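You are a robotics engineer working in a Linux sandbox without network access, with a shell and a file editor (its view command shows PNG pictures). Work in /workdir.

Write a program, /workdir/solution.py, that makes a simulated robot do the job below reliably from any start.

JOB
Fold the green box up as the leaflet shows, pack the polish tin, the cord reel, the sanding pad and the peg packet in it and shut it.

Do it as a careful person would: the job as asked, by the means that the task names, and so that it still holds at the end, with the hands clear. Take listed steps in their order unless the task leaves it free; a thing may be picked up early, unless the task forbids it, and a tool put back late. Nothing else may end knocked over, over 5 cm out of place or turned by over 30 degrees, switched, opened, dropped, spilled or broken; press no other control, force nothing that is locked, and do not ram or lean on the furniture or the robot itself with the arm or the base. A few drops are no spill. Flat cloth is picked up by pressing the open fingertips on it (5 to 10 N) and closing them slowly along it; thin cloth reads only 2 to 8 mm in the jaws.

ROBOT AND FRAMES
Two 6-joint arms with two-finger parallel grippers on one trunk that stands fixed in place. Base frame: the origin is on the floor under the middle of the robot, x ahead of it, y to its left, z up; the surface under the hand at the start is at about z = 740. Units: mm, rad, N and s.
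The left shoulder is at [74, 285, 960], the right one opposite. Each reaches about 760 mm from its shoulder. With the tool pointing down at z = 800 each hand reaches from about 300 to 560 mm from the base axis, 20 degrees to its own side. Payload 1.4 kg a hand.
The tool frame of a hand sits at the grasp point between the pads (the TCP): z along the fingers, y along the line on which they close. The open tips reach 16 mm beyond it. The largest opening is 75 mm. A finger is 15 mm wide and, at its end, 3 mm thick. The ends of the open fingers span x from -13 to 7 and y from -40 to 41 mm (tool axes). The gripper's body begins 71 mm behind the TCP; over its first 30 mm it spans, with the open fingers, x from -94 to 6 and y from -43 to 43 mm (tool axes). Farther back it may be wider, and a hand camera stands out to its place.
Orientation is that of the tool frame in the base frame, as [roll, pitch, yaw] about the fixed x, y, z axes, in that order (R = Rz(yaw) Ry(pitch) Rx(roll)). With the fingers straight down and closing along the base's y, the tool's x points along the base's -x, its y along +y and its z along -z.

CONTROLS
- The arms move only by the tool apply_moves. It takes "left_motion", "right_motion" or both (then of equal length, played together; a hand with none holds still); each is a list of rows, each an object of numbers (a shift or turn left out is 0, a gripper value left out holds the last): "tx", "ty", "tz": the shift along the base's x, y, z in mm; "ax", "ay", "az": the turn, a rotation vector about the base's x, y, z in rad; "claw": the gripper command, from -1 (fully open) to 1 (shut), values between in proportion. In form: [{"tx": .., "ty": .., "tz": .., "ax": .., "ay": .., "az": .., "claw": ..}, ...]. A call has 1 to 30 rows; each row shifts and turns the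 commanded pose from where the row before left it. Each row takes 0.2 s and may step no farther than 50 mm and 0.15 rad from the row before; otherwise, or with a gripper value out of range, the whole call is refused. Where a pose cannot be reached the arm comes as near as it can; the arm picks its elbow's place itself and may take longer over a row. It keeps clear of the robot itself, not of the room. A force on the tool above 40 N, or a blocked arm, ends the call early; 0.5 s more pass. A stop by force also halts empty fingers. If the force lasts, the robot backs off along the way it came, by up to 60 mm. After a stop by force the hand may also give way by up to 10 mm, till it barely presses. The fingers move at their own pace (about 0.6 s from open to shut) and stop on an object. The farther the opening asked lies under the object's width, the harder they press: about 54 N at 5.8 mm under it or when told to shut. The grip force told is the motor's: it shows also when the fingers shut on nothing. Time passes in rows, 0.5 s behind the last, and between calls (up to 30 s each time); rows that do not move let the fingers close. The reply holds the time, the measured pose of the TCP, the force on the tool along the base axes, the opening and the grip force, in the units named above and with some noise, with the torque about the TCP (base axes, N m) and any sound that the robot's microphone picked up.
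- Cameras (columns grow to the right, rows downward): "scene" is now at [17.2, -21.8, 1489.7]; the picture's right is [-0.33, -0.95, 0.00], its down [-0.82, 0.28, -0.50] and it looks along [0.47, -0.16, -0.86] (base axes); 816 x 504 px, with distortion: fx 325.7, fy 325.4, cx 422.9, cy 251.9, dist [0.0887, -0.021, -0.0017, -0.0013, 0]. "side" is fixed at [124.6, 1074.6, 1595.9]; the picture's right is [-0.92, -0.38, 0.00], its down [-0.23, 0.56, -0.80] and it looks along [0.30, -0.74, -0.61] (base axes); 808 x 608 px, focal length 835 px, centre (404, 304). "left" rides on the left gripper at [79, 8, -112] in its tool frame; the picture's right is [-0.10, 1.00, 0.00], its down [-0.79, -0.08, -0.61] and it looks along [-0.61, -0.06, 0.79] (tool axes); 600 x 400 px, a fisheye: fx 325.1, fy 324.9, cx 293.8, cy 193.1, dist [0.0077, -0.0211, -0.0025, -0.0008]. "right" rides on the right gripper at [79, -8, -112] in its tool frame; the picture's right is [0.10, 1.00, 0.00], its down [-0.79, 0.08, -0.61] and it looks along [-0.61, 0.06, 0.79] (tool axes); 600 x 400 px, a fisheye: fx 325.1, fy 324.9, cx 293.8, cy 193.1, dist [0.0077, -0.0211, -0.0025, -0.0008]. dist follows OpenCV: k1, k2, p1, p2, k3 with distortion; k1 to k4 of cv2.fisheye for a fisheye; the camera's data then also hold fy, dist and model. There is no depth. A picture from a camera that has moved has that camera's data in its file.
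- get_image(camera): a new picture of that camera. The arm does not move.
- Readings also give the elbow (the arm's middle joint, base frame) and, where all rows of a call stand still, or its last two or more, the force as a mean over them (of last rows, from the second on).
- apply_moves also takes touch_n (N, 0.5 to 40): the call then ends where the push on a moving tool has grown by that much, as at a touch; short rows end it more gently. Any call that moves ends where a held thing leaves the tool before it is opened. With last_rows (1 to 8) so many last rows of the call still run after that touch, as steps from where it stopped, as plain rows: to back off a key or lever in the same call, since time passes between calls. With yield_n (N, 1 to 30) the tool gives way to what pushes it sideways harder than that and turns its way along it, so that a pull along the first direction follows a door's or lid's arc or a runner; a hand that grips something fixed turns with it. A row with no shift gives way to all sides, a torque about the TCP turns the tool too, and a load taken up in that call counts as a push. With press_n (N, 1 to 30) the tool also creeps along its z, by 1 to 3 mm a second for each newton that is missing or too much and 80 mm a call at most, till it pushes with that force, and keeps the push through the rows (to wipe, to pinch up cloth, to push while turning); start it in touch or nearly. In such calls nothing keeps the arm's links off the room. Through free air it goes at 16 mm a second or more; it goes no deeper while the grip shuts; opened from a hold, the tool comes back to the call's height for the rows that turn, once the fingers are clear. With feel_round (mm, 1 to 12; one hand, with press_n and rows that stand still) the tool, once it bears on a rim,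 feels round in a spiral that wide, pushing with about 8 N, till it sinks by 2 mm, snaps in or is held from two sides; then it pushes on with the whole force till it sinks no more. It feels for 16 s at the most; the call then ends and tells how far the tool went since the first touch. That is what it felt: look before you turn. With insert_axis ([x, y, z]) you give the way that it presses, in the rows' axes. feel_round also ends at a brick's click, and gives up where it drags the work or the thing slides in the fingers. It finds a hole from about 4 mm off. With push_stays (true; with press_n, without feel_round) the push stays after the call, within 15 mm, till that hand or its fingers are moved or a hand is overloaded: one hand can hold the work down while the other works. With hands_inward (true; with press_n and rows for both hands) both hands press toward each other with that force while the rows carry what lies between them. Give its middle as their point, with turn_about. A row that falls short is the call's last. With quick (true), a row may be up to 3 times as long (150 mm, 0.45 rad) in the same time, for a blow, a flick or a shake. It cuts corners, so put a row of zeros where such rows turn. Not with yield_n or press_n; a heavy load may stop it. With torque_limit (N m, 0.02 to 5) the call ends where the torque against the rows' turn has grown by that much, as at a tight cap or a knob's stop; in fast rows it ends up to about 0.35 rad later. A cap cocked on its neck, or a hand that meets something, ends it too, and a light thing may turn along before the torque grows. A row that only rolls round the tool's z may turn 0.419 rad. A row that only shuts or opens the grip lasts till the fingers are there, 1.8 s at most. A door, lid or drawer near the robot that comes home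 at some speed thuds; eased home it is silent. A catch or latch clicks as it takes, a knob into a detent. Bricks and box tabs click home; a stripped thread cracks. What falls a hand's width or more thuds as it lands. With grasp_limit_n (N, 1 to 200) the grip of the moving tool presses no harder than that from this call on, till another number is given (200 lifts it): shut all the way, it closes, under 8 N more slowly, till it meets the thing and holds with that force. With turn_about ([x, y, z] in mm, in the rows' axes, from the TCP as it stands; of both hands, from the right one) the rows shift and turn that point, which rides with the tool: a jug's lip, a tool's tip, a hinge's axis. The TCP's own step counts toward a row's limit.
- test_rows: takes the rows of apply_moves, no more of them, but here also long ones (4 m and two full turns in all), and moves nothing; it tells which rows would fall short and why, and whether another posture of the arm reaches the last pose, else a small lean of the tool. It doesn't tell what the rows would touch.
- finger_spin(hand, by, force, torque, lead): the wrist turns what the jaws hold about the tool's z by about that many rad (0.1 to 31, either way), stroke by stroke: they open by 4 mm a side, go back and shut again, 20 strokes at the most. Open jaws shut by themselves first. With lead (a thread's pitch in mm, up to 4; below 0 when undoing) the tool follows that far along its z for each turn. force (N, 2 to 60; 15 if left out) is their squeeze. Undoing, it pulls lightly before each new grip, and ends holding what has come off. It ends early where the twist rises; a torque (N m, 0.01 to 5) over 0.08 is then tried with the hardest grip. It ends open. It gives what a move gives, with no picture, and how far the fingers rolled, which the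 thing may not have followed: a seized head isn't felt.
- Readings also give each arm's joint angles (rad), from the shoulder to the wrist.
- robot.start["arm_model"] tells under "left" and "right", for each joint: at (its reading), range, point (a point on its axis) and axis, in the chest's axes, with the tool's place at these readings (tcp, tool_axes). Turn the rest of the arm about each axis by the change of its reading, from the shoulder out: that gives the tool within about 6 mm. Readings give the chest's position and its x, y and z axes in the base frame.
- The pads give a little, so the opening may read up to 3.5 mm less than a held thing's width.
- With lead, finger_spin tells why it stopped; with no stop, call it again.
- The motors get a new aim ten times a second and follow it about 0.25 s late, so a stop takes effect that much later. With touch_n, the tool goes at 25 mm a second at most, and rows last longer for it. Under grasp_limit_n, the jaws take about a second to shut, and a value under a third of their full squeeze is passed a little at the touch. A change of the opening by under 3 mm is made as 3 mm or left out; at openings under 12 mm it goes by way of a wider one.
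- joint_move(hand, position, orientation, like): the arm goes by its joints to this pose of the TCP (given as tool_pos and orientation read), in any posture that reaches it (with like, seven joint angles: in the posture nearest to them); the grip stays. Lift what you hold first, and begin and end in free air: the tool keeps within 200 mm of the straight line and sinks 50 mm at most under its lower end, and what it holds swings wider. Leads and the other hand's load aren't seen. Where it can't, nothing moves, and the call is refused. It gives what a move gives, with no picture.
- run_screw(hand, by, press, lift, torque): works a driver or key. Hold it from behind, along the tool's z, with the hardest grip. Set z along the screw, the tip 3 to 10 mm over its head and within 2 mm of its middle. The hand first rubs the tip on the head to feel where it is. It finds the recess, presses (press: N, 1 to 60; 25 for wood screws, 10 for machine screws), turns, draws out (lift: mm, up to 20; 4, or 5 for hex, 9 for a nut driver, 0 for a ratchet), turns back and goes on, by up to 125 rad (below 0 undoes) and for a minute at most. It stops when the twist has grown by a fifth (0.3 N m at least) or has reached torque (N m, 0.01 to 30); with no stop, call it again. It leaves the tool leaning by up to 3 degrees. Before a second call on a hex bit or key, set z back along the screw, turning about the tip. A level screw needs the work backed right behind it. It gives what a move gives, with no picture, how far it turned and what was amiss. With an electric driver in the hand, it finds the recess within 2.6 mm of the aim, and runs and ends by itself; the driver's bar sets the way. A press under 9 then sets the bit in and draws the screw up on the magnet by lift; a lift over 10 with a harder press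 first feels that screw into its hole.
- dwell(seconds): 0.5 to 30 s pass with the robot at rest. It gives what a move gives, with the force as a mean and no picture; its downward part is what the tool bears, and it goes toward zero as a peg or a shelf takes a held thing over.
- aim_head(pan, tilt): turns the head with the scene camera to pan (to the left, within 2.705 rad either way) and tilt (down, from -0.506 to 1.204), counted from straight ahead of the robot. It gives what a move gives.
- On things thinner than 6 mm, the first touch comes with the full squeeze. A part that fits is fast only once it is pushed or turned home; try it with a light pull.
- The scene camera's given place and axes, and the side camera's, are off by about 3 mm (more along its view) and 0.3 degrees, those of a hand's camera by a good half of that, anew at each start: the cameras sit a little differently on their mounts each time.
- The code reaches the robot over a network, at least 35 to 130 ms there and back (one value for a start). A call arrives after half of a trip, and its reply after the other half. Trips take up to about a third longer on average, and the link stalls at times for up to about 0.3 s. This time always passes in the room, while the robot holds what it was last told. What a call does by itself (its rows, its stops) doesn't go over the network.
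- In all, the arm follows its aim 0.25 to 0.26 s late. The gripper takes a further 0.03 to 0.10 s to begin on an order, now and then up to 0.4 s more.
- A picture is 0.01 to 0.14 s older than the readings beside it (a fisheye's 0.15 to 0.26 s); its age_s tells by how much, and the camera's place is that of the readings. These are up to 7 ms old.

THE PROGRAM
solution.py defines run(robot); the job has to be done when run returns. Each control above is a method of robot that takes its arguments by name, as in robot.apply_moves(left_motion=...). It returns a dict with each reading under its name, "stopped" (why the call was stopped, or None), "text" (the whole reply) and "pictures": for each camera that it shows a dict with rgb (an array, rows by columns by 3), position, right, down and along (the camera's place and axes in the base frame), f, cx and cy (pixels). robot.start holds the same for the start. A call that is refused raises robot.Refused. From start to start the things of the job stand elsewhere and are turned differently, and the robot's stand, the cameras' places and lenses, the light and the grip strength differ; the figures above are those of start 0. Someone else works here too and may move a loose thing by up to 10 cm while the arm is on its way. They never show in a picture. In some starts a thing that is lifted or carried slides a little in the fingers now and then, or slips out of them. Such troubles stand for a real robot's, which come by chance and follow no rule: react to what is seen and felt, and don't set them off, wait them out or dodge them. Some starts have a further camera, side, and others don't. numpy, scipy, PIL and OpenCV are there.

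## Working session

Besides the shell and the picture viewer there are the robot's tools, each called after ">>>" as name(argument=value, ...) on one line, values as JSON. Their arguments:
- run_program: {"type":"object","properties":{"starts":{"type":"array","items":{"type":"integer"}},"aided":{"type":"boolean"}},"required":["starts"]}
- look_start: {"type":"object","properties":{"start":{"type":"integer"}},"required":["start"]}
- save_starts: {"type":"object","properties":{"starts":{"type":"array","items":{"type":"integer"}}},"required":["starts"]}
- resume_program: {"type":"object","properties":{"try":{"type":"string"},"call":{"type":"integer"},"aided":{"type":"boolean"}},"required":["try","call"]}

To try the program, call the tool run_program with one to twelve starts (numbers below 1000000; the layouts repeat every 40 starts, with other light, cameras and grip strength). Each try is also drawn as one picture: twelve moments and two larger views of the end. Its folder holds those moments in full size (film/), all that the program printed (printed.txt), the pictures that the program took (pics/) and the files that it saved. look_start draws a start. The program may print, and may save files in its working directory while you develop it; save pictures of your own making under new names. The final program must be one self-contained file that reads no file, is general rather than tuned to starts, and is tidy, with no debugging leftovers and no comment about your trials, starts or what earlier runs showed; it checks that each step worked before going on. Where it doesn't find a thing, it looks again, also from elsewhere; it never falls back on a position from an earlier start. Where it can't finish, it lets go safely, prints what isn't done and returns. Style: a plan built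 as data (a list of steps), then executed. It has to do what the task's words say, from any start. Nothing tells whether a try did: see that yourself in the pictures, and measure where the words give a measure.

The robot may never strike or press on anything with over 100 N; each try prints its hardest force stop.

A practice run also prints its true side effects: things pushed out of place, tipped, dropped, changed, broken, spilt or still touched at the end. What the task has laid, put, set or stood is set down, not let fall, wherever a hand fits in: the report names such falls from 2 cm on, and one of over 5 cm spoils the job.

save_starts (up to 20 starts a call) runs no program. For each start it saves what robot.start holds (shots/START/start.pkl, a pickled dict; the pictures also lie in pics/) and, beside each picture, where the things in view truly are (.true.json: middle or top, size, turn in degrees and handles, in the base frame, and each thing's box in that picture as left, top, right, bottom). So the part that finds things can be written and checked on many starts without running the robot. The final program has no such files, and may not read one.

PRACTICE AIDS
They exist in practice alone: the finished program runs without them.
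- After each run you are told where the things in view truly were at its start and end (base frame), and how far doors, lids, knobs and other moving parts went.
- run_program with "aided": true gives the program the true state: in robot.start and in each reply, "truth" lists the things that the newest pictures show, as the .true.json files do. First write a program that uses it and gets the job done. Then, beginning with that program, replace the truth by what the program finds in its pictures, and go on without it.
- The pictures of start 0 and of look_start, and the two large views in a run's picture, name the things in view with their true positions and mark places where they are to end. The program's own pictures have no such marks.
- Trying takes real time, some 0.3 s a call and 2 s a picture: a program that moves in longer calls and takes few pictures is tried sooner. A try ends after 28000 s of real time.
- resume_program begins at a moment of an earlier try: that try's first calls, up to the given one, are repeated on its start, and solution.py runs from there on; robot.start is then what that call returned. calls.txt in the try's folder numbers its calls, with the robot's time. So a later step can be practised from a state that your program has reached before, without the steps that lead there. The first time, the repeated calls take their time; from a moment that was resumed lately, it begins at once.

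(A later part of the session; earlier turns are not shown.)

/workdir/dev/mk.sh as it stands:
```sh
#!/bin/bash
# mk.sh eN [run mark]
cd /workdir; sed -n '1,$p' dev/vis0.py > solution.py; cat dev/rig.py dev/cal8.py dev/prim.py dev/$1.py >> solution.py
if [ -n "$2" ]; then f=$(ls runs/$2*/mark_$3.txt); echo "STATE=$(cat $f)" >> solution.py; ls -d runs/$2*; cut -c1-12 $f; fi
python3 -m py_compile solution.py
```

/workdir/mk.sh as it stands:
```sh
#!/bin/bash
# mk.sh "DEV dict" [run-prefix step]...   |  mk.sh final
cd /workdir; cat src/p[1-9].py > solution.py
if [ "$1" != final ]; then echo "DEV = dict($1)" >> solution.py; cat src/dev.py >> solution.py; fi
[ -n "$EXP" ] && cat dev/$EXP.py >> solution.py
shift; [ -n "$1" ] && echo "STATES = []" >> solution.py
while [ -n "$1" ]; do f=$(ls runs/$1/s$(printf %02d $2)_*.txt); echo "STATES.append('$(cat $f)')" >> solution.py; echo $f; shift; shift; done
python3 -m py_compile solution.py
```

>>> resume_program(try="098_start84", call=781, aided=true)

```text
start 84: the program ran to its end; ended at 1576 s after 70 calls; force stops 5, the hardest at 40 N; side effects: none; picture: runs/099_start84/film.png
truly, at the start (base frame, mm): green box middle [446.0, 99.0, 741.0], turned 24.0 degrees; polish tin middle [434.0, -201.0, 750.0], turned -57.0 degrees; green box inside top [445.0, 101.0, 743.0], turned 24.0 degrees; cord reel middle [648.0, -217.0, 751.0], turned -11.0 degrees; sanding pad middle [558.0, -149.0, 750.0], turned -65.0 degrees; peg packet middle [492.0, -350.0, 750.0], turned 159.0 degrees; green box left side middle [345.0, 55.0, 741.0], turned to 0.0 degrees (shut 90.0, open 0.0); green box left back ear middle [301.0, 156.0, 741.0], turned to 0.0 degrees (shut 90.0, open 0.0); green box left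 front ear middle [390.0, -48.0, 741.0], turned to -0.0 degrees (shut 90.0, open 0.0); green box back wall middle [402.0, 201.0, 741.0], turned to -0.0 degrees (shut 90.0, open 0.0); green box left lid wing middle [266.0, 260.0, 741.0], turned to 0.0 degrees (shut 90.0, open 0.0); green box front wall middle [490.0, -2.0, 741.0], turned to -0.0 degrees (shut 90.0, open 0.0); green box wall top middle [501.0, -27.0, 741.0], turned to -0.0 degrees (shut 90.0, open 0.0); green box inner wall middle [512.0, -52.0, 741.0], turned to -0.0 degrees (shut 90.0, open 0.0); green box lid middle [359.0, 297.0, 741.0], turned to -0.0 degrees (shut 90.0, open 0.0); green box right side middle [547.0, 144.0, 741.0], turned to 0.0 degrees (shut 90.0, open 0.0)
truly, at the end (base frame, mm): green box middle [395.0, 12.0, 741.0], turned 0.0 degrees; polish tin middle [351.0, 48.0, 753.0], turned -56.0 degrees; green box inside top [395.0, 13.0, 743.0], turned 0.0 degrees; cord reel middle [430.0, -21.0, 754.0], turned -7.0 degrees; sanding pad middle [426.0, 54.0, 753.0], turned 0.0 degrees; peg packet middle [360.0, -23.0, 753.0], turned 180.0 degrees; green box left back ear middle [336.0, 95.0, 765.0], turned to 89.5 degrees (shut 90.0, open 0.0); green box back wall middle [396.0, 99.0, 766.0], turned to 87.4 degrees (shut 90.0, open 0.0); green box left front ear middle [338.0, -71.0, 765.0], turned to 89.6 degrees (shut 90.0, open 0.0); green box wall top middle [395.0, -72.0, 789.0], turned to 92.2 degrees (shut 90.0, open 0.0); green box front wall middle [395.0, -75.0, 766.0], turned to 89.4 degrees (shut 90.0, open 0.0); green box right back ear middle [455.0, 95.0, 765.0], turned to 89.5 degrees (shut 90.0, open 0.0); green box inner wall middle [395.0, -68.0, 766.0], turned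 to 86.9 degrees (shut 90.0, open 0.0); green box lid flap middle [395.0, -64.0, 771.0], turned to 87.3 degrees (shut 90.0, open 0.0); green box right front ear middle [452.0, -72.0, 765.0], turned to 89.6 degrees (shut 90.0, open 0.0); green box left lid wing middle [316.0, 16.0, 772.0], turned to 99.0 degrees (shut 90.0, open 0.0)
truly, parts that move: green box left side turns from 90 (shut) to 0 (open) degrees: 0 at the start, 0 to 158.9 on the way, 90.7 at the end; green box left back ear turns from 90 (shut) to 0 (open) degrees: 0 at the start, -71.7 to 163.5 on the way, 89.5 at the end; green box left front ear turns from 90 (shut) to 0 (open) degrees: -0 at the start, -71.7 to 153.8 on the way, 89.6 at the end; green box back wall turns from 90 (shut) to 0 (open) degrees: -0 at the start, -0.2 to 90.6 on the way, 87.4 at the end; green box left lid wing turns from 90 (shut) to 0 (open) degrees: 0 at the start, 0 to 172 on the way, 99 at the end; green box front wall turns from 90 (shut) to 0 (open) degrees: -0 at the start, -1.5 to 90.5 on the way, 89.4 at the end; green box wall top turns from 90 (shut) to 0 (open) degrees: -0 at the start, -0 to 101.3 on the way, 92.2 at the end; green box inner wall turns from 90 (shut) to 0 (open) degrees: -0 at the start, -2.7 to 110.7 on the way, 86.9 at the end
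```

```bash
cd /workdir; ls runs | tail -2; d=$(ls -d runs/099* | head -1); cat $d/out.txt | cut -c1-200; cat $d/moves.txt | cut -c1-220
```

```text
098_start96
099_start84
[781] === 24 shut the lid t=1467 real=0
[801]   track lr at 396,14,0 err -4.1,0.8,0.3 WT=92(+18) BW=0(+25) nfe=90(-9) ffe=90(-11) sh=0.75
[819]   track r at 396,14,0 err -3.7,-0.1,0.2 WT=92(+19) BW=91 lid=62 nfe=90(-11) nbe=92(-9) ffe=90(-11) sh=0.67
[849]   track lr at 395,12,0 err -3.6,0.9,-0.1 FW=89(-4) WT=92(+15) BW=87 lid=92 tuc=87 nfe=90(-11) nbe=90(-10) ffe=90(-9) fbe=90 sh=0.68
[849] === 25 take the hands away t=1562 real=191
[851] END t=1576 real=199
[782] R 9 at [0 -113 80] miss [-1.4 -4.0 -2.6] ang [0.0 -0.4 -0.0] push [0 0 0] F [-4 1 2] lag 0 5 o 0.0  | 394,13,0 FW=89 WT=92 IW=87 tuc=64 ns=91 nfe=90 nbe=87 nw=100 fs=91 ffe=90 fbe=92 fw=100 0.0 -0.0 64.5
[784] R 6 at [0 -90 25] miss [0.3 1.1 0.4] ang [0.2 0.2 -0.2] push [0 0 0] F [-3 -1 2] lag 0 1 o 0.0  | 394,14,0 0.0 -0.0 64.5
[786] L 5 at [15 305 91] miss [0.1 0.0 -2.8] ang [-0.1 -0.2 0.3] push [0 0 0] F [0 0 2] lag 0 3 o 43.9  | 394,14,0 0.0 -0.0 64.5
[788] L 13 at [15 298 9] miss [-1.0 -4.5 0.2] ang [0.9 0.1 0.4] push [0 0 0] F [0 2 0] lag 0 5 o 2.0  | 397,15,0 tuc=90 0.0 -0.0 90.4
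[790] L 24 at [15 125 214] miss [-0.0 -6.1 0.9] ang [0.9 0.0 0.6] push [0 0 0] F [-2 6 -2] lag 0 6 o 2.0  | 397,14,0 lid=12 tuc=50 0.0 12.4 49.7
[793] L 18 at [15 220 209] miss [1.4 -1.3 7.0] ang [0.4 0.7 -0.3] push [0 0 0] F [-1 0 -1] lag 0 7 o 40.1  | 396,14,0 lid=-1 tuc=64 0.0 -0.6 64.3
[795] L 8 at [15 336 230] miss [0.4 0.8 4.1] ang [-0.1 0.6 0.2] push [0 0 0] F [-2 -1 -2] lag 0 4 o 60.2  | 396,14,0 0.0 -0.6 64.3
[797] L 14 at [-42 390 130] miss [0.2 -1.0 1.0] ang [0.4 -0.2 -0.2] push [0 0 0] F [1 0 0] lag 0 1 o 73.1  | 396,14,0 0.0 -0.6 64.3
[802] L 18 at [0 342 42] miss [-0.1 -3.2 3.0] ang [0.6 -0.1 -0.1] push [0 0 0] F [-1 1 0] lag 0 4 o 0.0  | 396,14,0 0.0 -0.7 64.3
[804] L 5 at [0 256 42] miss [0.4 1.8 1.9] ang [-0.5 0.0 0.3] push [0 0 0] F [-3 -3 1] lag 0 3 o 0.0  | 396,14,0 0.0 -0.7 64.3
[806] L 22 at [0 81 194] miss [1.2 1.2 -0.2] ang [-0.6 0.4 -0.1] push [0 0 0] F [2 2 1] lag 0 1 o 0.0  | 397,14,0 lid=8 0.0 8.4 64.3
[808] L 12 at [0 85 104] miss [2.5 3.2 -0.3] ang [-0.4 0.7 -0.2] push [0 -1 0] F [-2 -1 2] lag 0 2 o 59.8  | 397,14,0 BW=90 nbe=91 90.5 9.9 64.3
[810] L 9 at [0 90 32] miss [2.0 1.5 -0.8] ang [-1.2 0.3 0.0] push [0 -2 -2] F [-2 2 3] lag 1 5 o 71.1  | 396,14,0 lid=46 90.6 45.8 64.3
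[812] L 6 at [0 90 32] miss [2.0 1.0 1.9] ang [-1.0 0.5 0.2] push [0 -1 -2] F [2 2 2] lag 1 4 o 68.0  | 396,14,0 lid=62 90.6 62.5 64.3
[814] R 5 at [0 -138 70] miss [2.8 -1.2 2.5] ang [-0.2 0.6 -0.0] push [0 0 0] F [2 0 -1] lag 0 4 o 29.6  | 396,14,0 90.6 62.5 64.3
[816] R 4 at [0 -128 135] miss [1.1 1.2 2.8] ang [-0.0 0.7 -0.3] push [0 0 0] F [-1 2 -1] lag 0 3 o 29.6  | 396,14,0 90.6 62.5 64.3
[820] R 3 at [0 -97 130] miss [0.1 -1.5 -0.4] ang [0.1 0.5 0.2] push [0 0 0] F [3 -1 -3] lag 0 1 o 35.7  | 396,13,0 90.6 62.5 64.3
[822] R 13 at [0 -72 70] miss [2.2 -6.0 -3.8] ang [0.5 -0.1 0.6] push [0 5 -1] F [-1 -2 2] lag 0 4 o 29.2  | 396,14,0 BW=85 lid=76 tuc=110 fbe=89 85.4 75.9 110.3
[824] R 11 at [0 -74 56] miss [1.9 -1.8 6.3] ang [-0.7 -0.8 0.3] push [0 2 -4] F [1 1 1] lag 1 8 o 16.7  | 396,14,0 BW=88 lid=87 tuc=120 88.3 86.9 120.5
[826] R 12 at [0 -61 66] miss [3.1 3.7 5.4] ang [-0.6 0.4 0.2] push [0 0 -2] F [-5 -4 1] lag 0 1 o 21.8  | 395,12,0 lid=90 tuc=89 87.1 89.7 89.2
[828] R 4 at [0 -83 64] miss [1.0 2.8 3.7] ang [-0.2 -0.1 0.1] push [0 0 0] F [1 1 0] lag 0 5 o 21.8  | 395,12,0 87.2 89.7 89.2
[830] R 4 at [1 -80 64] miss [-0.2 2.2 -0.1] ang [-0.0 -0.4 0.1] push [0 0 0] F [-2 -1 0] lag 0 2 o 21.8  | 395,12,0 87.1 89.7 89.2
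[832] R 8 at [0 -81 58] miss [1.5 3.5 5.9] ang [-0.6 0.0 0.0] push [0 0 -5] F [2 1 4] lag 0 9 o 21.8  | 395,12,0 lid=92 87.4 92.3 87.3
[834] R 8 at [0 -81 51] miss [1.7 3.6 0.6] ang [-0.7 -0.1 0.2] push [0 0 -12] F [-1 -1 13] lag 1 35 o 21.8  | 395,12,0 87.4 92.3 87.3
[837] R 8 at [0 -83 120] miss [3.2 3.2 4.7] ang [-0.3 0.3 0.2] push [0 0 0] F [0 1 -1] lag 1 7 o 21.8  | 395,12,0 87.4 92.3 87.3
[839] L 5 at [0 141 102] miss [3.7 2.3 5.0] ang [-0.3 1.0 0.3] push [0 0 0] F [1 -1 -2] lag 0 6 o 68.0  | 395,12,0 87.4 92.3 87.3
[841] L 4 at [0 141 110] miss [3.4 2.0 4.6] ang [-0.3 0.9 0.3] push [0 0 0] F [0 0 -1] lag 0 6 o 68.0  | 395,12,0 87.4 92.3 87.3
[843] L 15 at [-39 390 130] miss [2.4 1.5 1.1] ang [-0.1 0.4 0.1] push [0 0 0] F [1 0 0] lag 0 3 o 73.8  | 395,12,0 87.4 92.3 87.3
[845] R 14 at [-41 -310 130] miss [-0.1 0.9 -0.0] ang [0.0 0.3 0.3] push [0 0 0] F [0 0 0] lag 0 1 o 74.8  | 395,12,0 87.4 92.3 87.3
[850] L 12 at [-112 407 170] miss [1.6 3.9 1.0] ang [-0.7 0.2 0.0] push [0 0 0] F [2 2 1] lag 0 4 o 73.8 
[851] R 12 at [-111 -433 170] miss [-0.5 -0.2 1.1] ang [0.5 -0.1 0.4] push [0 0 0] F [1 0 1] lag 0 1 o 74.8 
```

```bash
cd /workdir; cat src/p4.py; head -c 600 runs/098_start84/calls.txt; ls runs/098_start84 | grep -v '^v0\|^s[0-9]' | head; ls runs/098_start84/pics | head -5
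```

```text
# ---------------------------------------------------------------- getting ready

def survey(rig):
    """Find the blank, the bench's edge and what else stands there."""
    rig.park(*HANDS)
    for pan, tilt in ((0, 1.0), (0.4, 0.9), (-0.4, 0.9)):
        rig.call('aim_head', pan=pan, tilt=tilt)
        view = rig.look('scene')
        fits = [rig.follow([view], search_box(view, rig.box, np.arange(start, start + 180, 6))[1]) for start in (-90, 90)]
        box, share = max(fits, key=lambda fit: fit[1])
        if share > 0.6:
            rig.box, rig.colours['scene'] = box.but({'yaw': wrap(box['yaw'])}), list(bench_colours(view, box))
            rig.go(RIGHT, Key(BENCH, (310, -130, 190), lean(0, 10), 75), step=45)
            rig.bench = Bench([view, rig.look('scene')], rig.colour('scene'), box)
            return
    raise Trouble('the blank is not found')


def viewpoints(rig, hand, count):
    """Postures, as unlike each other as can be, in which a hand's camera has a good view of the blank."""
    arm, chance, found = rig.arms[hand], np.random.default_rng(len(rig.sightings)), []
    for u, v, far, toward, tilt, spin in chance.uniform((-60, -120, 170, -180, 0, -110), (60, 260, 340, 180, 40, 110), (2500, 6)):
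        R = lean(toward, tilt, spin)
        along = R @ arm.mount[:3, 2]
        key = Key(np.eye(4), at(rig.box.frame, (u, v, 0)) - far * along + R @ (TIP - arm.mount[:3, 3]), R, 75)
        wrist = at(key.pose, (-44, 0, -166))
        if along[2] < -0.6 and 70 < key.p[2] - TABLE < 150 and min(key.p[0], wrist[0]) > 250 and \
                wrist[1] * np.sign(SHOULDER[hand][1]) > -130 and rig.fits(hand, key, 12):
            found.append((arm.joints(key.pose), key))
    chosen = found[:1]
    while len(chosen) < min(count, len(found)):
        chosen.append(max(found, key=lambda view: min(norm(view[0] - q) for q, _ in chosen)))
    return [key for _, key in sorted(chosen, key=lambda view: view[0][5])]


def calibrate(rig, count):
    """Learn the errors of the arms and the head by looking at the flat blank, whose shape is known."""
    rig.park(*HANDS)
    rig.track()
    known, views = len(rig.sightings), [('scene', rig.look('scene'))]
    rig.placements.append(rig.box)
    rig.sight(*views[0])
    for hand in HANDS:
        for key in viewpoints(rig, hand, count):
            if rig.allowed(hand, key):
                rig.go(hand, key, key.but(rows=2), step=40)
                views.append((hand, rig.look(hand)))
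                rough = sum(sighting[0] == hand for sighting in rig.sightings) < 4
                if rig.sight(*views[-1], rough) and rough:
                    rig.adjust()
        rig.park(hand)
    for _ in range(2):
        rig.box = rig.placements[-1] = rig.adjust()
        del rig.sightings[known:]
        for view in views:
            rig.sight(*view)
    box = rig.adjust()
    rig.track()
    if norm(apart(rig.box.frame, box.frame)) > 6:
        del rig.sightings[known:]
        raise Trouble('the blank has moved')
    if min(sum(sighting[0] == hand for sighting in rig.sightings) for hand in HANDS) < count * 0.6:
        raise Trouble('too few views of the blank')


# ---------------------------------------------------------------- moving the box

WORK_Y, SUPPORT = 10, 95
INWARD = {LEFT: -90, RIGHT: 90}
HEEL = (5, 0, 16)


def work_x(rig, support=SUPPORT):
    """Where the box is best worked on, with at least so much bench before its middle."""
    edge = rig.bench.edge(WORK_Y)
    return max(np.clip(edge + 155, 378, 385), edge + support, 394 * (support > SUPPORT))


def route(rig, x, y=WORK_Y):
    """Places by which the box can be slid to its work place, clear of what stands there and safely on the bench."""
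    box, middle = rig.box, vec(0, 60, 0)
    X, Y = np.meshgrid(np.arange(200, 661, 15.), np.arange(-100, 501, 15.), indexing='ij')
    grid = np.stack([X, Y, 0 * X], -1)
    rim = box.but({'x': 0, 'y': 0, 'yaw': 0}).place(RIM_PANEL, RIM_POINT)[::8] - middle
    ends = at(box.frame, middle), at(flat(x, y), middle)
    options = []
    for turn in (-wrap(box['yaw']), -wrap(box['yaw']) + 360 * np.sign(wrap(box['yaw']))):
        count = int(max(abs(turn) / 10, norm((ends[1] - ends[0])[:2]) / 25)) + 1
        cost, totals = norm((grid - ends[0])[..., :2], axis=-1) ** 2, []
        for t in np.linspace(0, 1, count + 1)[1:]:
            points = grid[:, :, None] + rim @ rz(box['yaw'] + t * turn).T
            faults = (25 - rig.bench.clearance(points).min(-1), np.minimum(rig.bench.edge(Y) + 85, x - 5) - X, 130 - points[..., 0].min(-1))
            totals.append(cost)
            cost = minimum_filter(cost, 5) + sum(np.maximum(fault, 0) ** 2 for fault in faults) + 30 + \
                norm((grid - ends[0] - t * (ends[1] - ends[0]))[..., :2], axis=-1) ** 2 / 100
        spots = [ends[1]]
        for total in totals[:0:-1]:
            near = np.abs(grid - spots[-1])[..., :2].max(-1) < 38
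            spots.append(grid[near][total[near].argmin()])
        yaws = box['yaw'] + turn * np.linspace(0, 1, count + 1)[1:]
        frames = [BENCH @ flat(*spot[:2], yaw) @ flat(*-middle[:2]) for spot, yaw in zip(spots[::-1], yaws)]
        options.append((cost[norm((grid - ends[1])[..., :2], axis=-1) < 12].min(), [box.frame] + frames))
    return min(options, key=lambda option: option[0])[1]


def facing(hand, tilt):
    """The turn of a hand that reaches in from its own side."""
    return lean(INWARD[hand], tilt, INWARD[hand])


class Grip:
    """A way for a hand to stand astride a standing side, near its crease."""

    def __init__(self, hand, su, v, spin=None, tilt=30):
        spin = INWARD[hand] if spin is None else spin
        self.hand, self.su, self.v, self.R = hand, su, v, lean(spin, tilt, spin)

    def key(self, frame, opening=3, angle=90, push=0, **more):
        point = (self.su * (86.5 + 8 * cos(angle)), self.v, HALF + 8 * sin(angle))
        return Key(frame, point, ry(self.su * (90 - angle)) @ self.R, opening, (0, 0, -push), HEEL, grip=opening <= 3, **more)

    def take(self, rig):
        frame = rig.box.frame
        rig.hover(self.hand, self.key(frame, 58), 100)
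        rig.go(self.hand, self.key(frame, 58), self.key(frame, 16, rows=4), self.key(frame, rows=5), grasp_limit_n=200)
        if not 1 < rig.opening(self.hand) < 5:
            raise Trouble('the side is not in the fingers')


def standing(rig):
    return [su for su in SIDE if rig.box[SIDE[su]] > 35]


def choose_grip(rig, frames):
    """The grip that can follow the route farthest, and the part of the route that it can follow."""
    def ease(grip, frame):
        key = grip.key(frame)
        if key.p[0] < 255 or not rig.fits(grip.hand, key) or not rig.fits(grip.hand, key.over(100)):
            return 0
        return min(room(rig.arms[grip.hand].joints(key.pose)), 30)

    choices = []
    for way in product(HANDS, standing(rig), (-35, 35), (-90, 90), (30, 8)):
        grip = Grip(*way)
        eases = list(takewhile(bool, (ease(grip, frame) for frame in frames)))
        if len(eases) > 1:
            choices.append((len(eases) + min(eases) / 40 + 0.1 * (grip.hand == LEFT), grip, frames[:len(eases)]))
    for _, grip, part in sorted(choices, key=lambda choice: -choice[0]):
        rig.park(*[hand for hand in HANDS if hand != grip.hand])
        if rig.allowed(grip.hand, grip.key(part[0]).over(100), *map(grip.key, part[::3] + part[-1:]), grip.key(part[-1]).over(100)):
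            return grip, part
    raise Trouble('the box is out of reach')


def tow(rig, frames):
    """Take the box by a standing side and bring it along its route, as far as one hand can follow."""
    grip, frames = choose_grip(rig, frames)
    grip.take(rig)
    bias = rig.servo(grip.hand, [grip.key(frame, rows=2) for frame in frames], mask=LEVEL, step=14)
    end, opened = frames[-1], grip.key(frames[-1], 50, rows=5)
    rig.go(grip.hand, opened.but(bias), opened.over(100))
    rig.expect({'x': end[0, 3], 'y': end[1, 3], 'yaw': np.degrees(np.arctan2(end[1, 0], end[0, 0]))})


def place_box(rig, support=SUPPORT, y=WORK_Y):
    """Bring the box to where both hands can work on it, aiming off by what the last tow has missed."""
    x, beyond = work_x(rig, support), 2
    for tows, slack in enumerate((0, 0, 0, 1, 3, 5, 7, 9)):
        short = x - rig.box['x']
        if abs(rig.box['y'] - y) < 20 + slack and abs(wrap(rig.box['yaw'])) < 7 + slack / 3:
            if -14 - slack < short < 5 + slack:
                return
            beyond = np.clip(beyond + 0.8 * (short + 3) * bool(tows), -20, 20)
        tow(rig, route(rig, x + beyond, y))
        rig.park(*HANDS)
        rig.track()
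    raise Trouble('the box will not go to its place')


def slide(rig, hand, start, shift, force):
    """Press the fingertips on something and draw it along."""
    down = vec(0, 0, -force)
    push = down + 0.45 * force * shift / norm(shift)
    rig.hover(hand, start, 95)
    rig.go(hand, start.but(vec(0, 0, 12)), start.but(push=down, rows=4), start.but(push=push, rows=2),
           start.but(shift, push=push), start.but(shift, push=down, rows=3), step=12)
    rig.lift(hand)


def nudge_blank(rig):
    """Slide the flat blank toward where the left hand can raise a side."""
    shift = vec(work_x(rig, 163) - rig.box['x'], 0.3 * (170 - rig.box['y']), 0) * 1.3
    for tilt, (u, v) in product((10, 30), ((0, 60), (-60, 60), (60, 60))):
        start = Key(rig.box.frame, (u, v, 3), rz(-rig.box['yaw']) @ lean(0, tilt), 0)
        if rig.fits(LEFT, start) and rig.fits(LEFT, start.but(shift)):
            slide(rig, LEFT, start, shift, 8)
            rig.expect({'x': rig.box['x'] + 0.7 * shift[0], 'y': rig.box['y'] + 0.7 * shift[1]})
            rig.park(LEFT)
            rig.track()
            return
    raise Trouble('the blank is out of reach')


# ---------------------------------------------------------------- moving the things

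GRASP = (0, 0, 13)


def in_box(rig, place):
    return np.abs(at(inv(rig.box.frame), (*place[:2], TABLE))[:2]).max() < 72 and rig.box['front wall'] > 80


def find_things(rig):
    """Bring the places of the things up to date; missing ones are looked for by the hand's camera too."""
    rig.park(*HANDS)
    view = rig.look('scene')
    places = {name: rig.spot(name, 'scene', view, (140, 840), (-600, 500)) for name in THINGS}
    for x, y in [(rig.box['x'] - 30, rig.box['y'] - 30), *product((300, 480), (-420, -220))]:
        missing = [name for name, place in places.items() if place is None]
        key = Key(BENCH, (x, y, 140), lean(0, 10 if x < 400 else 25), 75)
        if missing and rig.fits(RIGHT, key):
            rig.go(RIGHT, key, key.but(rows=2), step=40)
            view = rig.look(RIGHT)
            places.update({name: rig.spot(name, RIGHT, view, (x - 120, x + 360), (y - 220, y + 220)) for name in missing})
    rig.things = {name: place for name, place in places.items() if place is not None}


def outline_gap(points, name, place):
    """How near some points come to a thing."""
    hull = footprint(name, *place)[:, :2].astype(np.float32)
    return -max(cv2.pointPolygonTest(hull, (float(x), float(y)), True) for x, y, *_ in points)


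def fingers_free(rig, name, key):
    """Whether the open fingers come down clear of the other things and of the box's standing parts."""
    points = at(key.pose, [(x, side * (key.opening / 2 + y), 8) for x in (-22, -5, 10) for side in (-1, 1) for y in (0, 8)])
    rim = rig.box.place(RIM_PANEL, RIM_POINT)
    return (norm(points[:, None, :2] - rim[rim[:, 2] > TABLE + 10, :2], axis=-1) > 6).all() and \
        all(outline_gap(points, other, place) > 5 for other, place in rig.things.items() if other != name)


def find_grasp(rig, name, goals, tilts):
    """Keys to take a thing where it stands and to set it down at the first goal (a frame) that can be served.

    An oblong thing may be taken somewhat askew: it turns straight as the fingers shut.
    """
    x, y, yaw = rig.things[name]
    for askew, tilt, opening in product((0, 15, -15, 30, -30), tilts, (75, THINGS[name][1] + 16)):
        if opening < 75 and askew or is_round(name) and askew not in (0, 15):
            continue
        for spin in sorted(askew + (np.arange(-120, 121, 30) if is_round(name) else wrap(yaw, 180) + vec(-180, 0, 180)), key=abs):
            take = Key(BENCH, (x, y, 7 + 2 * HALF * in_box(rig, (x, y))), lean(spin, tilt, spin), opening, tip=GRASP)
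            if rig.fits(RIGHT, take) and rig.fits(RIGHT, take.over(75)) and fingers_free(rig, name, take):
                leaves = (Key(goal, (0, 0, 7), lean(0, tilt), tip=GRASP) for goal in goals)
                leave = next((key for key in leaves if rig.fits(RIGHT, key) and rig.fits(RIGHT, key.over(85))), None)
                if leave and rig.allowed(RIGHT, take.over(75), take.but(vec(-8, 0, 0)), take.over(75), leave.over(85), leave):
                    return take, leave
    return None


def close_in(rig, name, goals, tilts):
    """Bring the open hand over a thing and check its place with the hand's camera; gives the grasp, if there is one."""
    for _ in range(5):
        grasp = find_grasp(rig, name, goals, tilts)
        if not grasp:
            return None
        (take, leave), (x, y, yaw) = grasp, rig.things[name]
        rig.hover(RIGHT, take.back(60), 75 + 20 * (rig.retry % 3))
        rig.wait(0.5)
        place = rig.spot(name, RIGHT, rig.look(RIGHT), (x - 130, x + 130), (y - 130, y + 130))
        if place is None:
            break
        shift, turn = vec(*place[:2] - (x, y), 0), 0 if is_round(name) else wrap(place[2] - yaw, 180)
        rig.things[name] = vec(*place[:2], yaw + turn)
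        if norm(shift) < 15 and abs(turn) < 18:
            return take.but(shift, R=rz(turn) @ take.R), leave
    raise Trouble(f'the {name} is not where it was')


def carry(rig, name, grasp, height):
    """Take the thing that lies under the hand and set it down."""
    (take, leave), width = grasp, THINGS[name][1]
    rig.servo(RIGHT, [take.over(65), take.over(35), take.but(rows=3)], mask=LEVEL, limit=6)
    rig.go(RIGHT, rig.last[RIGHT].but(grip=True, rows=6), grasp_limit_n=20)
    if not width - 8 < rig.opening(RIGHT) < width + 4:
        raise Trouble(f'the {name} is not in the fingers')
    leave = leave.but(grip=True)
    rig.go(RIGHT, take.over(height, grip=True), leave.over(height), retries=0)
    rig.sync(RIGHT)
    rig.go(RIGHT, leave.but(vec(0, 0, 10)), leave.but(push=vec(0, 0, -1.5), rows=3), retries=0)
    rig.go(RIGHT, leave.but(grip=False, opening=rig.opening(RIGHT) + 11, rows=4), leave.over(110, grip=False))


def draw_nearer(rig, name):
    """Slide a thing that cannot be grasped where it stands, with the fingertips hooked over its far edge."""
    x, y, yaw = rig.things[name]
    away = vec(x, y) - SHOULDER[RIGHT][:2]
    toward, length = np.degrees(np.arctan2(away[1], away[0])), np.clip(norm(away) - 510, 60, 150)
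    for turn, tilt, share in product((0, 25, -25, 50, -50, 90, -90), (40, 50, 60, 66), (1, 0.6)):
        way = vec(cos(toward + turn), sin(toward + turn), 0)
        rim = max(d for d in range(45) if outline_gap([vec(x, y, 0) + d * way], name, (x, y, yaw)) < 0)
        start = Key(BENCH, vec(x, y, 12) + (rim + 16) * way, lean(toward, tilt, toward - 90), 0)
        shift = -share * (length + 16) * way
        track = vec(x, y, 0) + np.linspace(0, 1, 6)[1:, None] * shift
        free = all(outline_gap(track, other, place) > 40 for other, place in rig.things.items() if other != name)
        keys = [start.over(95), start, start.but(shift), start.but(shift).over(110)]
        if free and box_gap(track, [rig.box.frame]) > 35 and all(rig.fits(RIGHT, key, 4) for key in keys) and rig.allowed(RIGHT, *keys):
            return slide(rig, RIGHT, start, shift, 3)
    raise Trouble(f'the {name} is out of reach')


def box_gap(points, frames):
    """How near some points come to the flat blank at any of these places."""
    rim = np.concatenate([at(frame, RIM_POINT[::4]) for frame in frames])
    return norm(np.asarray(points)[:, None, :2] - rim[:, :2], axis=-1).min()


def in_the_way(rig, points, frames):
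    """Whether some points lie where the box is to pass, or where the hands work round it."""
    x, y = np.asarray(points).T[:2]
    return box_gap(points, frames) < 30 or \
        ((x > work_x(rig) - 175) & (x < work_x(rig, 157) + 175) & (y > WORK_Y - 255)).any()


def set_aside(rig, name, frames):
    """Move a thing to a free spot out of the way, where it can be taken well."""
    x, y, _ = rig.things[name]
    spots = [(sx, sy) for sx in range(340, 620, 15) for sy in range(-470, -100, 15)
             if sx > rig.bench.edge(sy) + 55 and rig.bench.clearance((sx, sy)) > 75
             and all(outline_gap([(sx, sy)], other, place) > 58 for other, place in rig.things.items() if other != name)
             and not in_the_way(rig, footprint(name, sx, sy, 0, 15), frames)]
    spots.sort(key=lambda spot: np.hypot(spot[0] - x, 0.5 * (spot[1] - y)) + abs(spot[0] - 440)
               + 10 * max(0, 65 - rig.bench.clearance(spot, sure=True)))
    grasp = close_in(rig, name, [BENCH @ flat(*spot) for spot in spots], (10, 22, 0, -15, 33, 42))
    if grasp:
        carry(rig, name, grasp, 45)
    else:
        draw_nearer(rig, name)


def clear_way(rig):
    """Set the things aside that lie where the box is to be worked on."""
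    frames = route(rig, work_x(rig) + 2)
    for _ in range(10):
        find_things(rig)
        names = [name for name, place in rig.things.items() if in_the_way(rig, footprint(name, *place), frames)]
        if not names:
            return
        set_aside(rig, min(names, key=lambda name: norm(rig.things[name][:2] - SHOULDER[RIGHT][:2])), frames)
    raise Trouble('the things are still in the way')
1 3.0 s apply_moves
2 5.0 s apply_moves
3 6.3 s aim_head
4 6.4 s get_image
5 9.1 s apply_moves
6 9.2 s get_image
7 11.8 s apply_moves
8 11.8 s get_image
9 12.0 s get_image
10 12.6 s test_rows
11 16.4 s apply_moves
12 16.5 s get_image
13 16.8 s test_rows
14 19.6 s apply_moves
15 19.7 s get_image
16 20.0 s test_rows
17 24.4 s apply_moves
18 24.5 s get_image
19 24.9 s test_rows
20 27.7 s apply_moves
21 27.8 s get_image
22 28.2 s test_rows
23 31.2 s apply_moves
24 31.3 s get_image
25 31.5 s test_rows
26 35.1 s apply_moves
27 35.2 s get_image
28 36.9 s apply_moves
29 40.9 s apply_moves
30 41.2 s tecalls.txt
film
film.png
moves.txt
out.txt
pics
printed.txt
solution.py
v1000_right.pkl
v1003_scene.pkl
000_left.json
000_left.png
000_right.json
000_right.png
000_scene.json
```

```bash
cd /workdir; sed -n 1,110p src/p1.py; ./mk.sh final; python3 -m pyflakes solution.py 2>&1 | head
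```

```text
"""Fold the green box up from its flat blank, pack four things into it and shut it.

Lengths are in mm and angles in degrees, save for joint angles (rad).  The box frame has its
origin under the middle of the box's floor, with u toward the far side and v toward the lid.
"""
import copy
import re
from contextlib import suppress
from itertools import product, takewhile

import cv2
import numpy as np
from scipy.ndimage import map_coordinates, minimum_filter
from scipy.spatial.transform import Rotation

inv = np.linalg.inv
norm = np.linalg.norm
LEFT, RIGHT = HANDS = ('left', 'right')
TABLE = 740.0


class Trouble(Exception):
    """A step did not go as it should."""


# ---------------------------------------------------------------- geometry

def vec(*values):
    return np.array(values, float)


def cos(deg):
    return np.cos(np.radians(deg))


def sin(deg):
    return np.sin(np.radians(deg))


def wrap(deg, period=360):
    return (deg + period / 2) % period - period / 2


def rot(vector):
    return cv2.Rodrigues(np.asarray(vector, float))[0]


def unrot(R):
    return Rotation.from_matrix(R).as_rotvec()


def rx(deg):
    return rot((np.radians(deg), 0, 0))


def ry(deg):
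    return rot((0, np.radians(deg), 0))


def rz(deg):
    return rot((0, 0, np.radians(deg)))


def pose(R, p):
    T = np.eye(4)
    T[:3, :3], T[:3, 3] = R, p
    return T


def flat(x, y, yaw=0):
    return pose(rz(yaw), (x, y, 0))


def at(T, points):
    return np.asarray(points, float) @ T[:3, :3].T + T[:3, 3]


def nudged(T, d):
    """T shifted by d[:3] and turned on the spot by d[3:], in units of 1/200 rad."""
    return pose(rot(d[3:] / 200) @ T[:3, :3], T[:3, 3] + d[:3])


def apart(T, T0):
    return np.r_[T[:3, 3] - T0[:3, 3], 200 * unrot(T[:3, :3] @ T0[:3, :3].T)]


def ramp(x, zero, one):
    return np.clip((x - zero) / (one - zero), 0, 1)


def lean(toward=0, tilt=0, spin=0):
    """Fingers down, spun about the vertical, then tilted to point toward a compass direction."""
    return rot(np.radians(tilt) * vec(sin(toward), -cos(toward), 0)) @ rz(spin) @ np.diag([-1., 1, -1])


BENCH = pose(np.eye(3), (0, 0, TABLE))
LEVEL = np.diag([1, 1, 0])

# ---------------------------------------------------------------- the arms

SHOULDER = {LEFT: vec(60, 300, 960), RIGHT: vec(60, -300, 960)}
LINKS = ((vec(0, 0, 0), 2), (vec(20, 0, 0), 1), (vec(0, 0, 264), 1),
         (vec(245, 0, 60), 1), (vec(74, 0, 0), 2), (vec(0, 0, 0), 0))
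FLANGE = pose([[0, 0, 1], [0, 1, 0], [-1, 0, 0]], (166.3, 0, -44))
LOW = vec(-2.5, -1.536, -1.25, -1.536, -1.536, -2.059)
HIGH = vec(2.5, 2.059, 1.484, 1.536, 1.536, 2.059)
STIFFNESS = vec(72, 72, 72, 16, 16, 8)
TIP = (-3, 0, 16)
python3.13: No module named pyflakes
```

```bash
cd /workdir; cp -r src tmp/src_099; ./mk.sh "save=1,tries=6,trace=('pinch_up','tow','carry','raise_lid','draw_nearer','nudge_blank')"
```

```text
(no output)
```

>>> run_program(starts=[148,128,125,132,134,135,137,138,140,142,143,149], aided=true)

```text
start 148: the program ran to its end; ended at 597 s after 365 calls; force stops 1, the hardest at 40 N; side effects: none; picture: runs/100_start148/film.png
truly, at the start (base frame, mm): green box middle [491.0, 173.0, 741.0], turned 3.0 degrees; polish tin middle [475.0, -63.0, 750.0], turned -75.0 degrees; green box inside top [491.0, 175.0, 743.0], turned 3.0 degrees; cord reel middle [475.0, -148.0, 751.0], turned 164.0 degrees; sanding pad middle [600.0, -211.0, 750.0], turned 0.0 degrees; peg packet middle [692.0, -67.0, 750.0], turned 105.0 degrees; green box left side middle [381.0, 168.0, 741.0], turned to 0.0 degrees (shut 90.0, open 0.0); green box left front ear middle [387.0, 55.0, 741.0], turned to -0.0 degrees (shut 90.0, open 0.0); green box left back ear middle [375.0, 278.0, 741.0], turned to 0.0 degrees (shut 90.0, open 0.0); green box front wall middle [497.0, 63.0, 741.0], turned to -0.0 degrees (shut 90.0, open 0.0); green box wall top middle [499.0, 36.0, 741.0], turned to -0.0 degrees (shut 90.0, open 0.0); green box inner wall middle [500.0, 9.0, 741.0], turned to 0.0 degrees (shut 90.0, open 0.0); green box back wall middle [486.0, 284.0, 741.0], turned to -0.0 degrees (shut 90.0, open 0.0); green box left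 lid wing middle [379.0, 387.0, 741.0], turned to 0.0 degrees (shut 90.0, open 0.0); green work shorts middle [602.0, -614.0, 768.0], its own corners (two of the hem, then the upper outer ends) [[659.0, -560.0, 741.0], [640.0, -709.0, 741.0], [594.0, -649.0, 764.0], [537.0, -476.0, 742.0]], the middle of its top edge [605.0, -535.0, 766.0], 22% lying open; green box right side middle [602.0, 179.0, 741.0], turned to 0.0 degrees (shut 90.0, open 0.0)
truly, at the end (base frame, mm): green box middle [447.0, 13.0, 741.0], turned 2.0 degrees; polish tin middle [440.0, -376.0, 750.0], turned -76.0 degrees; green box inside top [447.0, 14.0, 743.0], turned 2.0 degrees; cord reel middle [442.0, -285.0, 751.0], turned 164.0 degrees; sanding pad middle [528.0, -286.0, 750.0], turned 2.0 degrees; peg packet middle [526.0, -377.0, 750.0], turned -180.0 degrees; green box back wall middle [444.0, 123.0, 742.0], turned to 0.1 degrees (shut 90.0, open 0.0); green box left side middle [351.0, 10.0, 763.0], turned to 65.4 degrees (shut 90.0, open 0.0); green box left back ear middle [348.0, 120.0, 763.0], turned to 0.2 degrees (shut 90.0, open 0.0); green box right side middle [548.0, 15.0, 761.0], turned to 55.2 degrees (shut 90.0, open 0.0); green box right back ear middle [544.0, 126.0, 761.0], turned to 0.5 degrees (shut 90.0, open 0.0); green box lid flap middle [439.0, 330.0, 742.0], turned to 0.0 degrees (shut 90.0, open 0.0); green box front wall middle [451.0, -98.0, 742.0], turned to 0.1 degrees (shut 90.0, open 0.0); green box lid middle [442.0, 229.0, 742.0], turned to -0.1 degrees (shut 90.0, open 0.0); green box left front ear middle [354.0, -102.0, 763.0], turned to -0.0 degrees (shut 90.0, open 0.0); green box wall top middle [451.0, -125.0, 742.0], turned to -0.0 degrees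 (shut 90.0, open 0.0)
truly, parts that move: green box left side turns from 90 (shut) to 0 (open) degrees: 0 at the start, 0 to 116 on the way, 65.4 at the end; green box left front ear turns from 90 (shut) to 0 (open) degrees: -0 at the start, -0 to -0 on the way, -0 at the end; green box left back ear turns from 90 (shut) to 0 (open) degrees: 0 at the start, 0 to 0.3 on the way, 0.2 at the end; green box front wall turns from 90 (shut) to 0 (open) degrees: -0 at the start, -0 to 0.4 on the way, 0.1 at the end; green box wall top turns from 90 (shut) to 0 (open) degrees: -0 at the start, -0 to -0 on the way, -0 at the end; green box inner wall turns from 90 (shut) to 0 (open) degrees: 0 at the start, 0 to 0 on the way, -0 at the end; green box back wall turns from 90 (shut) to 0 (open) degrees: -0 at the start, -0.3 to 0.5 on the way, 0.1 at the end; green box left lid wing turns from 90 (shut) to 0 (open) degrees: 0 at the start, 0 to 0 on the way, 0 at the end

start 128: the program ran to its end; ended at 1361 s after 744 calls; force stops 1, the hardest at 40 N; side effects: none; picture: runs/100_start128/film.png
truly, at the start (base frame, mm): green box middle [384.0, -27.0, 741.0], turned 3.0 degrees; polish tin middle [382.0, -287.0, 750.0], turned 178.0 degrees; green box inside top [384.0, -25.0, 743.0], turned 3.0 degrees; cord reel middle [547.0, -278.0, 751.0], turned 79.0 degrees; sanding pad middle [291.0, -368.0, 750.0], turned -25.0 degrees; peg packet middle [245.0, -227.0, 750.0], turned 78.0 degrees; green box left side middle [274.0, -33.0, 741.0], turned to 0.0 degrees (shut 90.0, open 0.0); green box left back ear middle [269.0, 78.0, 741.0], turned to 0.0 degrees (shut 90.0, open 0.0); green box left front ear middle [280.0, -145.0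, 741.0], turned to -0.0 degrees (shut 90.0, open 0.0); green box back wall middle [379.0, 84.0, 741.0], turned to -0.0 degrees (shut 90.0, open 0.0); green box front wall middle [390.0, -138.0, 741.0], turned to -0.0 degrees (shut 90.0, open 0.0); green box inner wall middle [393.0, -192.0, 741.0], turned to 0.0 degrees (shut 90.0, open 0.0); green box wall top middle [391.0, -165.0, 741.0], turned to -0.0 degrees (shut 90.0, open 0.0); green box left lid wing middle [273.0, 187.0, 741.0], turned to 0.0 degrees (shut 90.0, open 0.0); green box right side middle [495.0, -22.0, 741.0], turned to 0.0 degrees (shut 90.0, open 0.0); green box lid middle [374.0, 189.0, 741.0], turned to 0.0 degrees (shut 90.0, open 0.0)
truly, at the end (base frame, mm): green box middle [381.0, 9.0, 741.0], turned 2.0 degrees; polish tin middle [337.0, 37.0, 753.0], turned -179.0 degrees; green box inside top [381.0, 10.0, 743.0], turned 2.0 degrees; cord reel middle [411.0, -25.0, 754.0], turned -37.0 degrees; sanding pad middle [410.0, 44.0, 753.0], turned 4.0 degrees; peg packet middle [348.0, -35.0, 753.0], turned 2.0 degrees; green box left back ear middle [318.0, 90.0, 766.0], turned to 89.4 degrees (shut 90.0, open 0.0); green box back wall middle [378.0, 96.0, 766.0], turned to 87.4 degrees (shut 90.0, open 0.0); green box left front ear middle [326.0, -77.0, 766.0], turned to 89.6 degrees (shut 90.0, open 0.0); green work shorts middle [452.0, -714.0, 768.0], its own corners (two of the hem, then the upper outer ends) [[509.0, -660.0, 741.0], [490.0, -809.0, 741.0], [444.0, -749.0, 764.0], [387.0, -576.0, 742.0]], the middle of its top edge [455.0, -635.0, 766.0], 22% lying open; green box wall top middle [383.0, -75.0, 789.0], turned to 93.0 degrees (shut 90.0, open 0.0); green box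 front wall middle [384.0, -78.0, 766.0], turned to 89.4 degrees (shut 90.0, open 0.0); green box inner wall middle [383.0, -71.0, 766.0], turned to 86.1 degrees (shut 90.0, open 0.0); green box right back ear middle [437.0, 94.0, 765.0], turned to 89.5 degrees (shut 90.0, open 0.0); green box lid flap middle [383.0, -67.0, 769.0], turned to 86.7 degrees (shut 90.0, open 0.0); green box right front ear middle [440.0, -73.0, 765.0], turned to 89.6 degrees (shut 90.0, open 0.0)
truly, parts that move: green box left side turns from 90 (shut) to 0 (open) degrees: 0 at the start, 0 to 158.5 on the way, 89.6 at the end; green box left back ear turns from 90 (shut) to 0 (open) degrees: 0 at the start, -70 to 157.6 on the way, 89.4 at the end; green box left front ear turns from 90 (shut) to 0 (open) degrees: -0 at the start, -70.1 to 148.2 on the way, 89.6 at the end; green box back wall turns from 90 (shut) to 0 (open) degrees: -0 at the start, -0.4 to 90.6 on the way, 87.4 at the end; green box front wall turns from 90 (shut) to 0 (open) degrees: -0 at the start, -0.2 to 90.5 on the way, 89.4 at the end; green box inner wall turns from 90 (shut) to 0 (open) degrees: 0 at the start, -1.4 to 110.7 on the way, 86.1 at the end; green box wall top turns from 90 (shut) to 0 (open) degrees: -0 at the start, -0 to 107.5 on the way, 93 at the end; green box left lid wing turns from 90 (shut) to 0 (open) degrees: 0 at the start, 0 to 171.1 on the way, 97.2 at the end

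start 125: the program ran to its end; ended at 652 s after 376 calls; force stops 0; side effects: none; picture: runs/100_start125/film.png
truly, at the start (base frame, mm): green box middle [301.0, 270.0, 741.0], turned -10.0 degrees; polish tin middle [435.0, -77.0, 750.0], turned 142.0 degrees; green box inside top [301.0, 272.0, 743.0], turned -10.0 degrees; cord reel middle [338.0, -93.0, 751.0], turned -70.0 degrees; sanding pad middle [286.0, 9.0, 750.0], turned -18.0 degrees; peg packet middle [385.0, -195.0, 750.0], turned 112.0 degrees; green box front wall middle [282.0, 161.0, 741.0], turned to -0.0 degrees (shut 90.0, open 0.0); green box right front ear middle [391.0, 141.0, 741.0], turned to -0.0 degrees (shut 90.0, open 0.0); green box right side middle [410.0, 252.0, 741.0], turned to 0.0 degrees (shut 90.0, open 0.0); green box wall top middle [277.0, 134.0, 741.0], turned to -0.0 degrees (shut 90.0, open 0.0); green box inner wall middle [273.0, 107.0, 741.0], turned to 0.0 degrees (shut 90.0, open 0.0); green box left front ear middle [173.0, 178.0, 741.0], turned to -0.0 degrees (shut 90.0, open 0.0); green box left side middle [192.0, 289.0, 741.0], turned to 0.0 degrees (shut 90.0, open 0.0); green box back wall middle [319.0, 379.0, 741.0], turned to -0.0 degrees (shut 90.0, open 0.0); green box right back ear middle [428.0, 360.0, 741.0], turned to 0.0 degrees (shut 90.0, open 0.0); green box left back ear middle [210.0, 397.0, 741.0], turned to 0.0 degrees (shut 90.0, open 0.0)
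truly, at the end (base frame, mm): green box middle [394.0, 138.0, 741.0], turned -1.0 degrees; polish tin middle [614.0, -139.0, 750.0], turned 142.0 degrees; green box inside top [394.0, 140.0, 743.0], turned -1.0 degrees; cord reel middle [528.0, -288.0, 751.0], turned -69.0 degrees; sanding pad middle [599.0, -319.0, 750.0], turned -180.0 degrees; peg packet middle [432.0, -287.0, 750.0], turned -180.0 degrees; green box left lid wing middle [299.0, 360.0, 742.0], turned to 0.1 degrees (shut 90.0, open 0.0); green work shorts middle [402.0, -514.0, 768.0], its own corners (two of the hem, then the upper outer ends) [[459.0, -460.0, 741.0], [440.0, -609.0, 741.0], [394.0, -548.0, 764.0], [337.0, -376.0, 742.0]], the middle of its top edge [406.0, -435.0, 766.0], 22% lying open; green box lid flap middle [401.0, 455.0, 742.0], turned to 0.0 degrees (shut 90.0, open 0.0); green box lid middle [399.0, 354.0, 741.0], turned to -0.0 degrees (shut 90.0, open 0.0); green box left back ear middle [286.0, 251.0, 742.0], turned to 1.0 degrees (shut 90.0, open 0.0); green box back wall middle [397.0, 249.0, 741.0], turned to 0.0 degrees (shut 90.0, open 0.0); green box right lid wing middle [500.0, 355.0, 742.0], turned to 0.1 degrees (shut 90.0, open 0.0); green box right back ear middle [493.0, 246.0, 763.0], turned to 0.1 degrees (shut 90.0, open 0.0); green box left side middle [284.0, 141.0, 742.0], turned to 0.1 degrees (shut 90.0, open 0.0); box leaflet middle [632.0, 347.0, 873.0], turned -98.0 degrees
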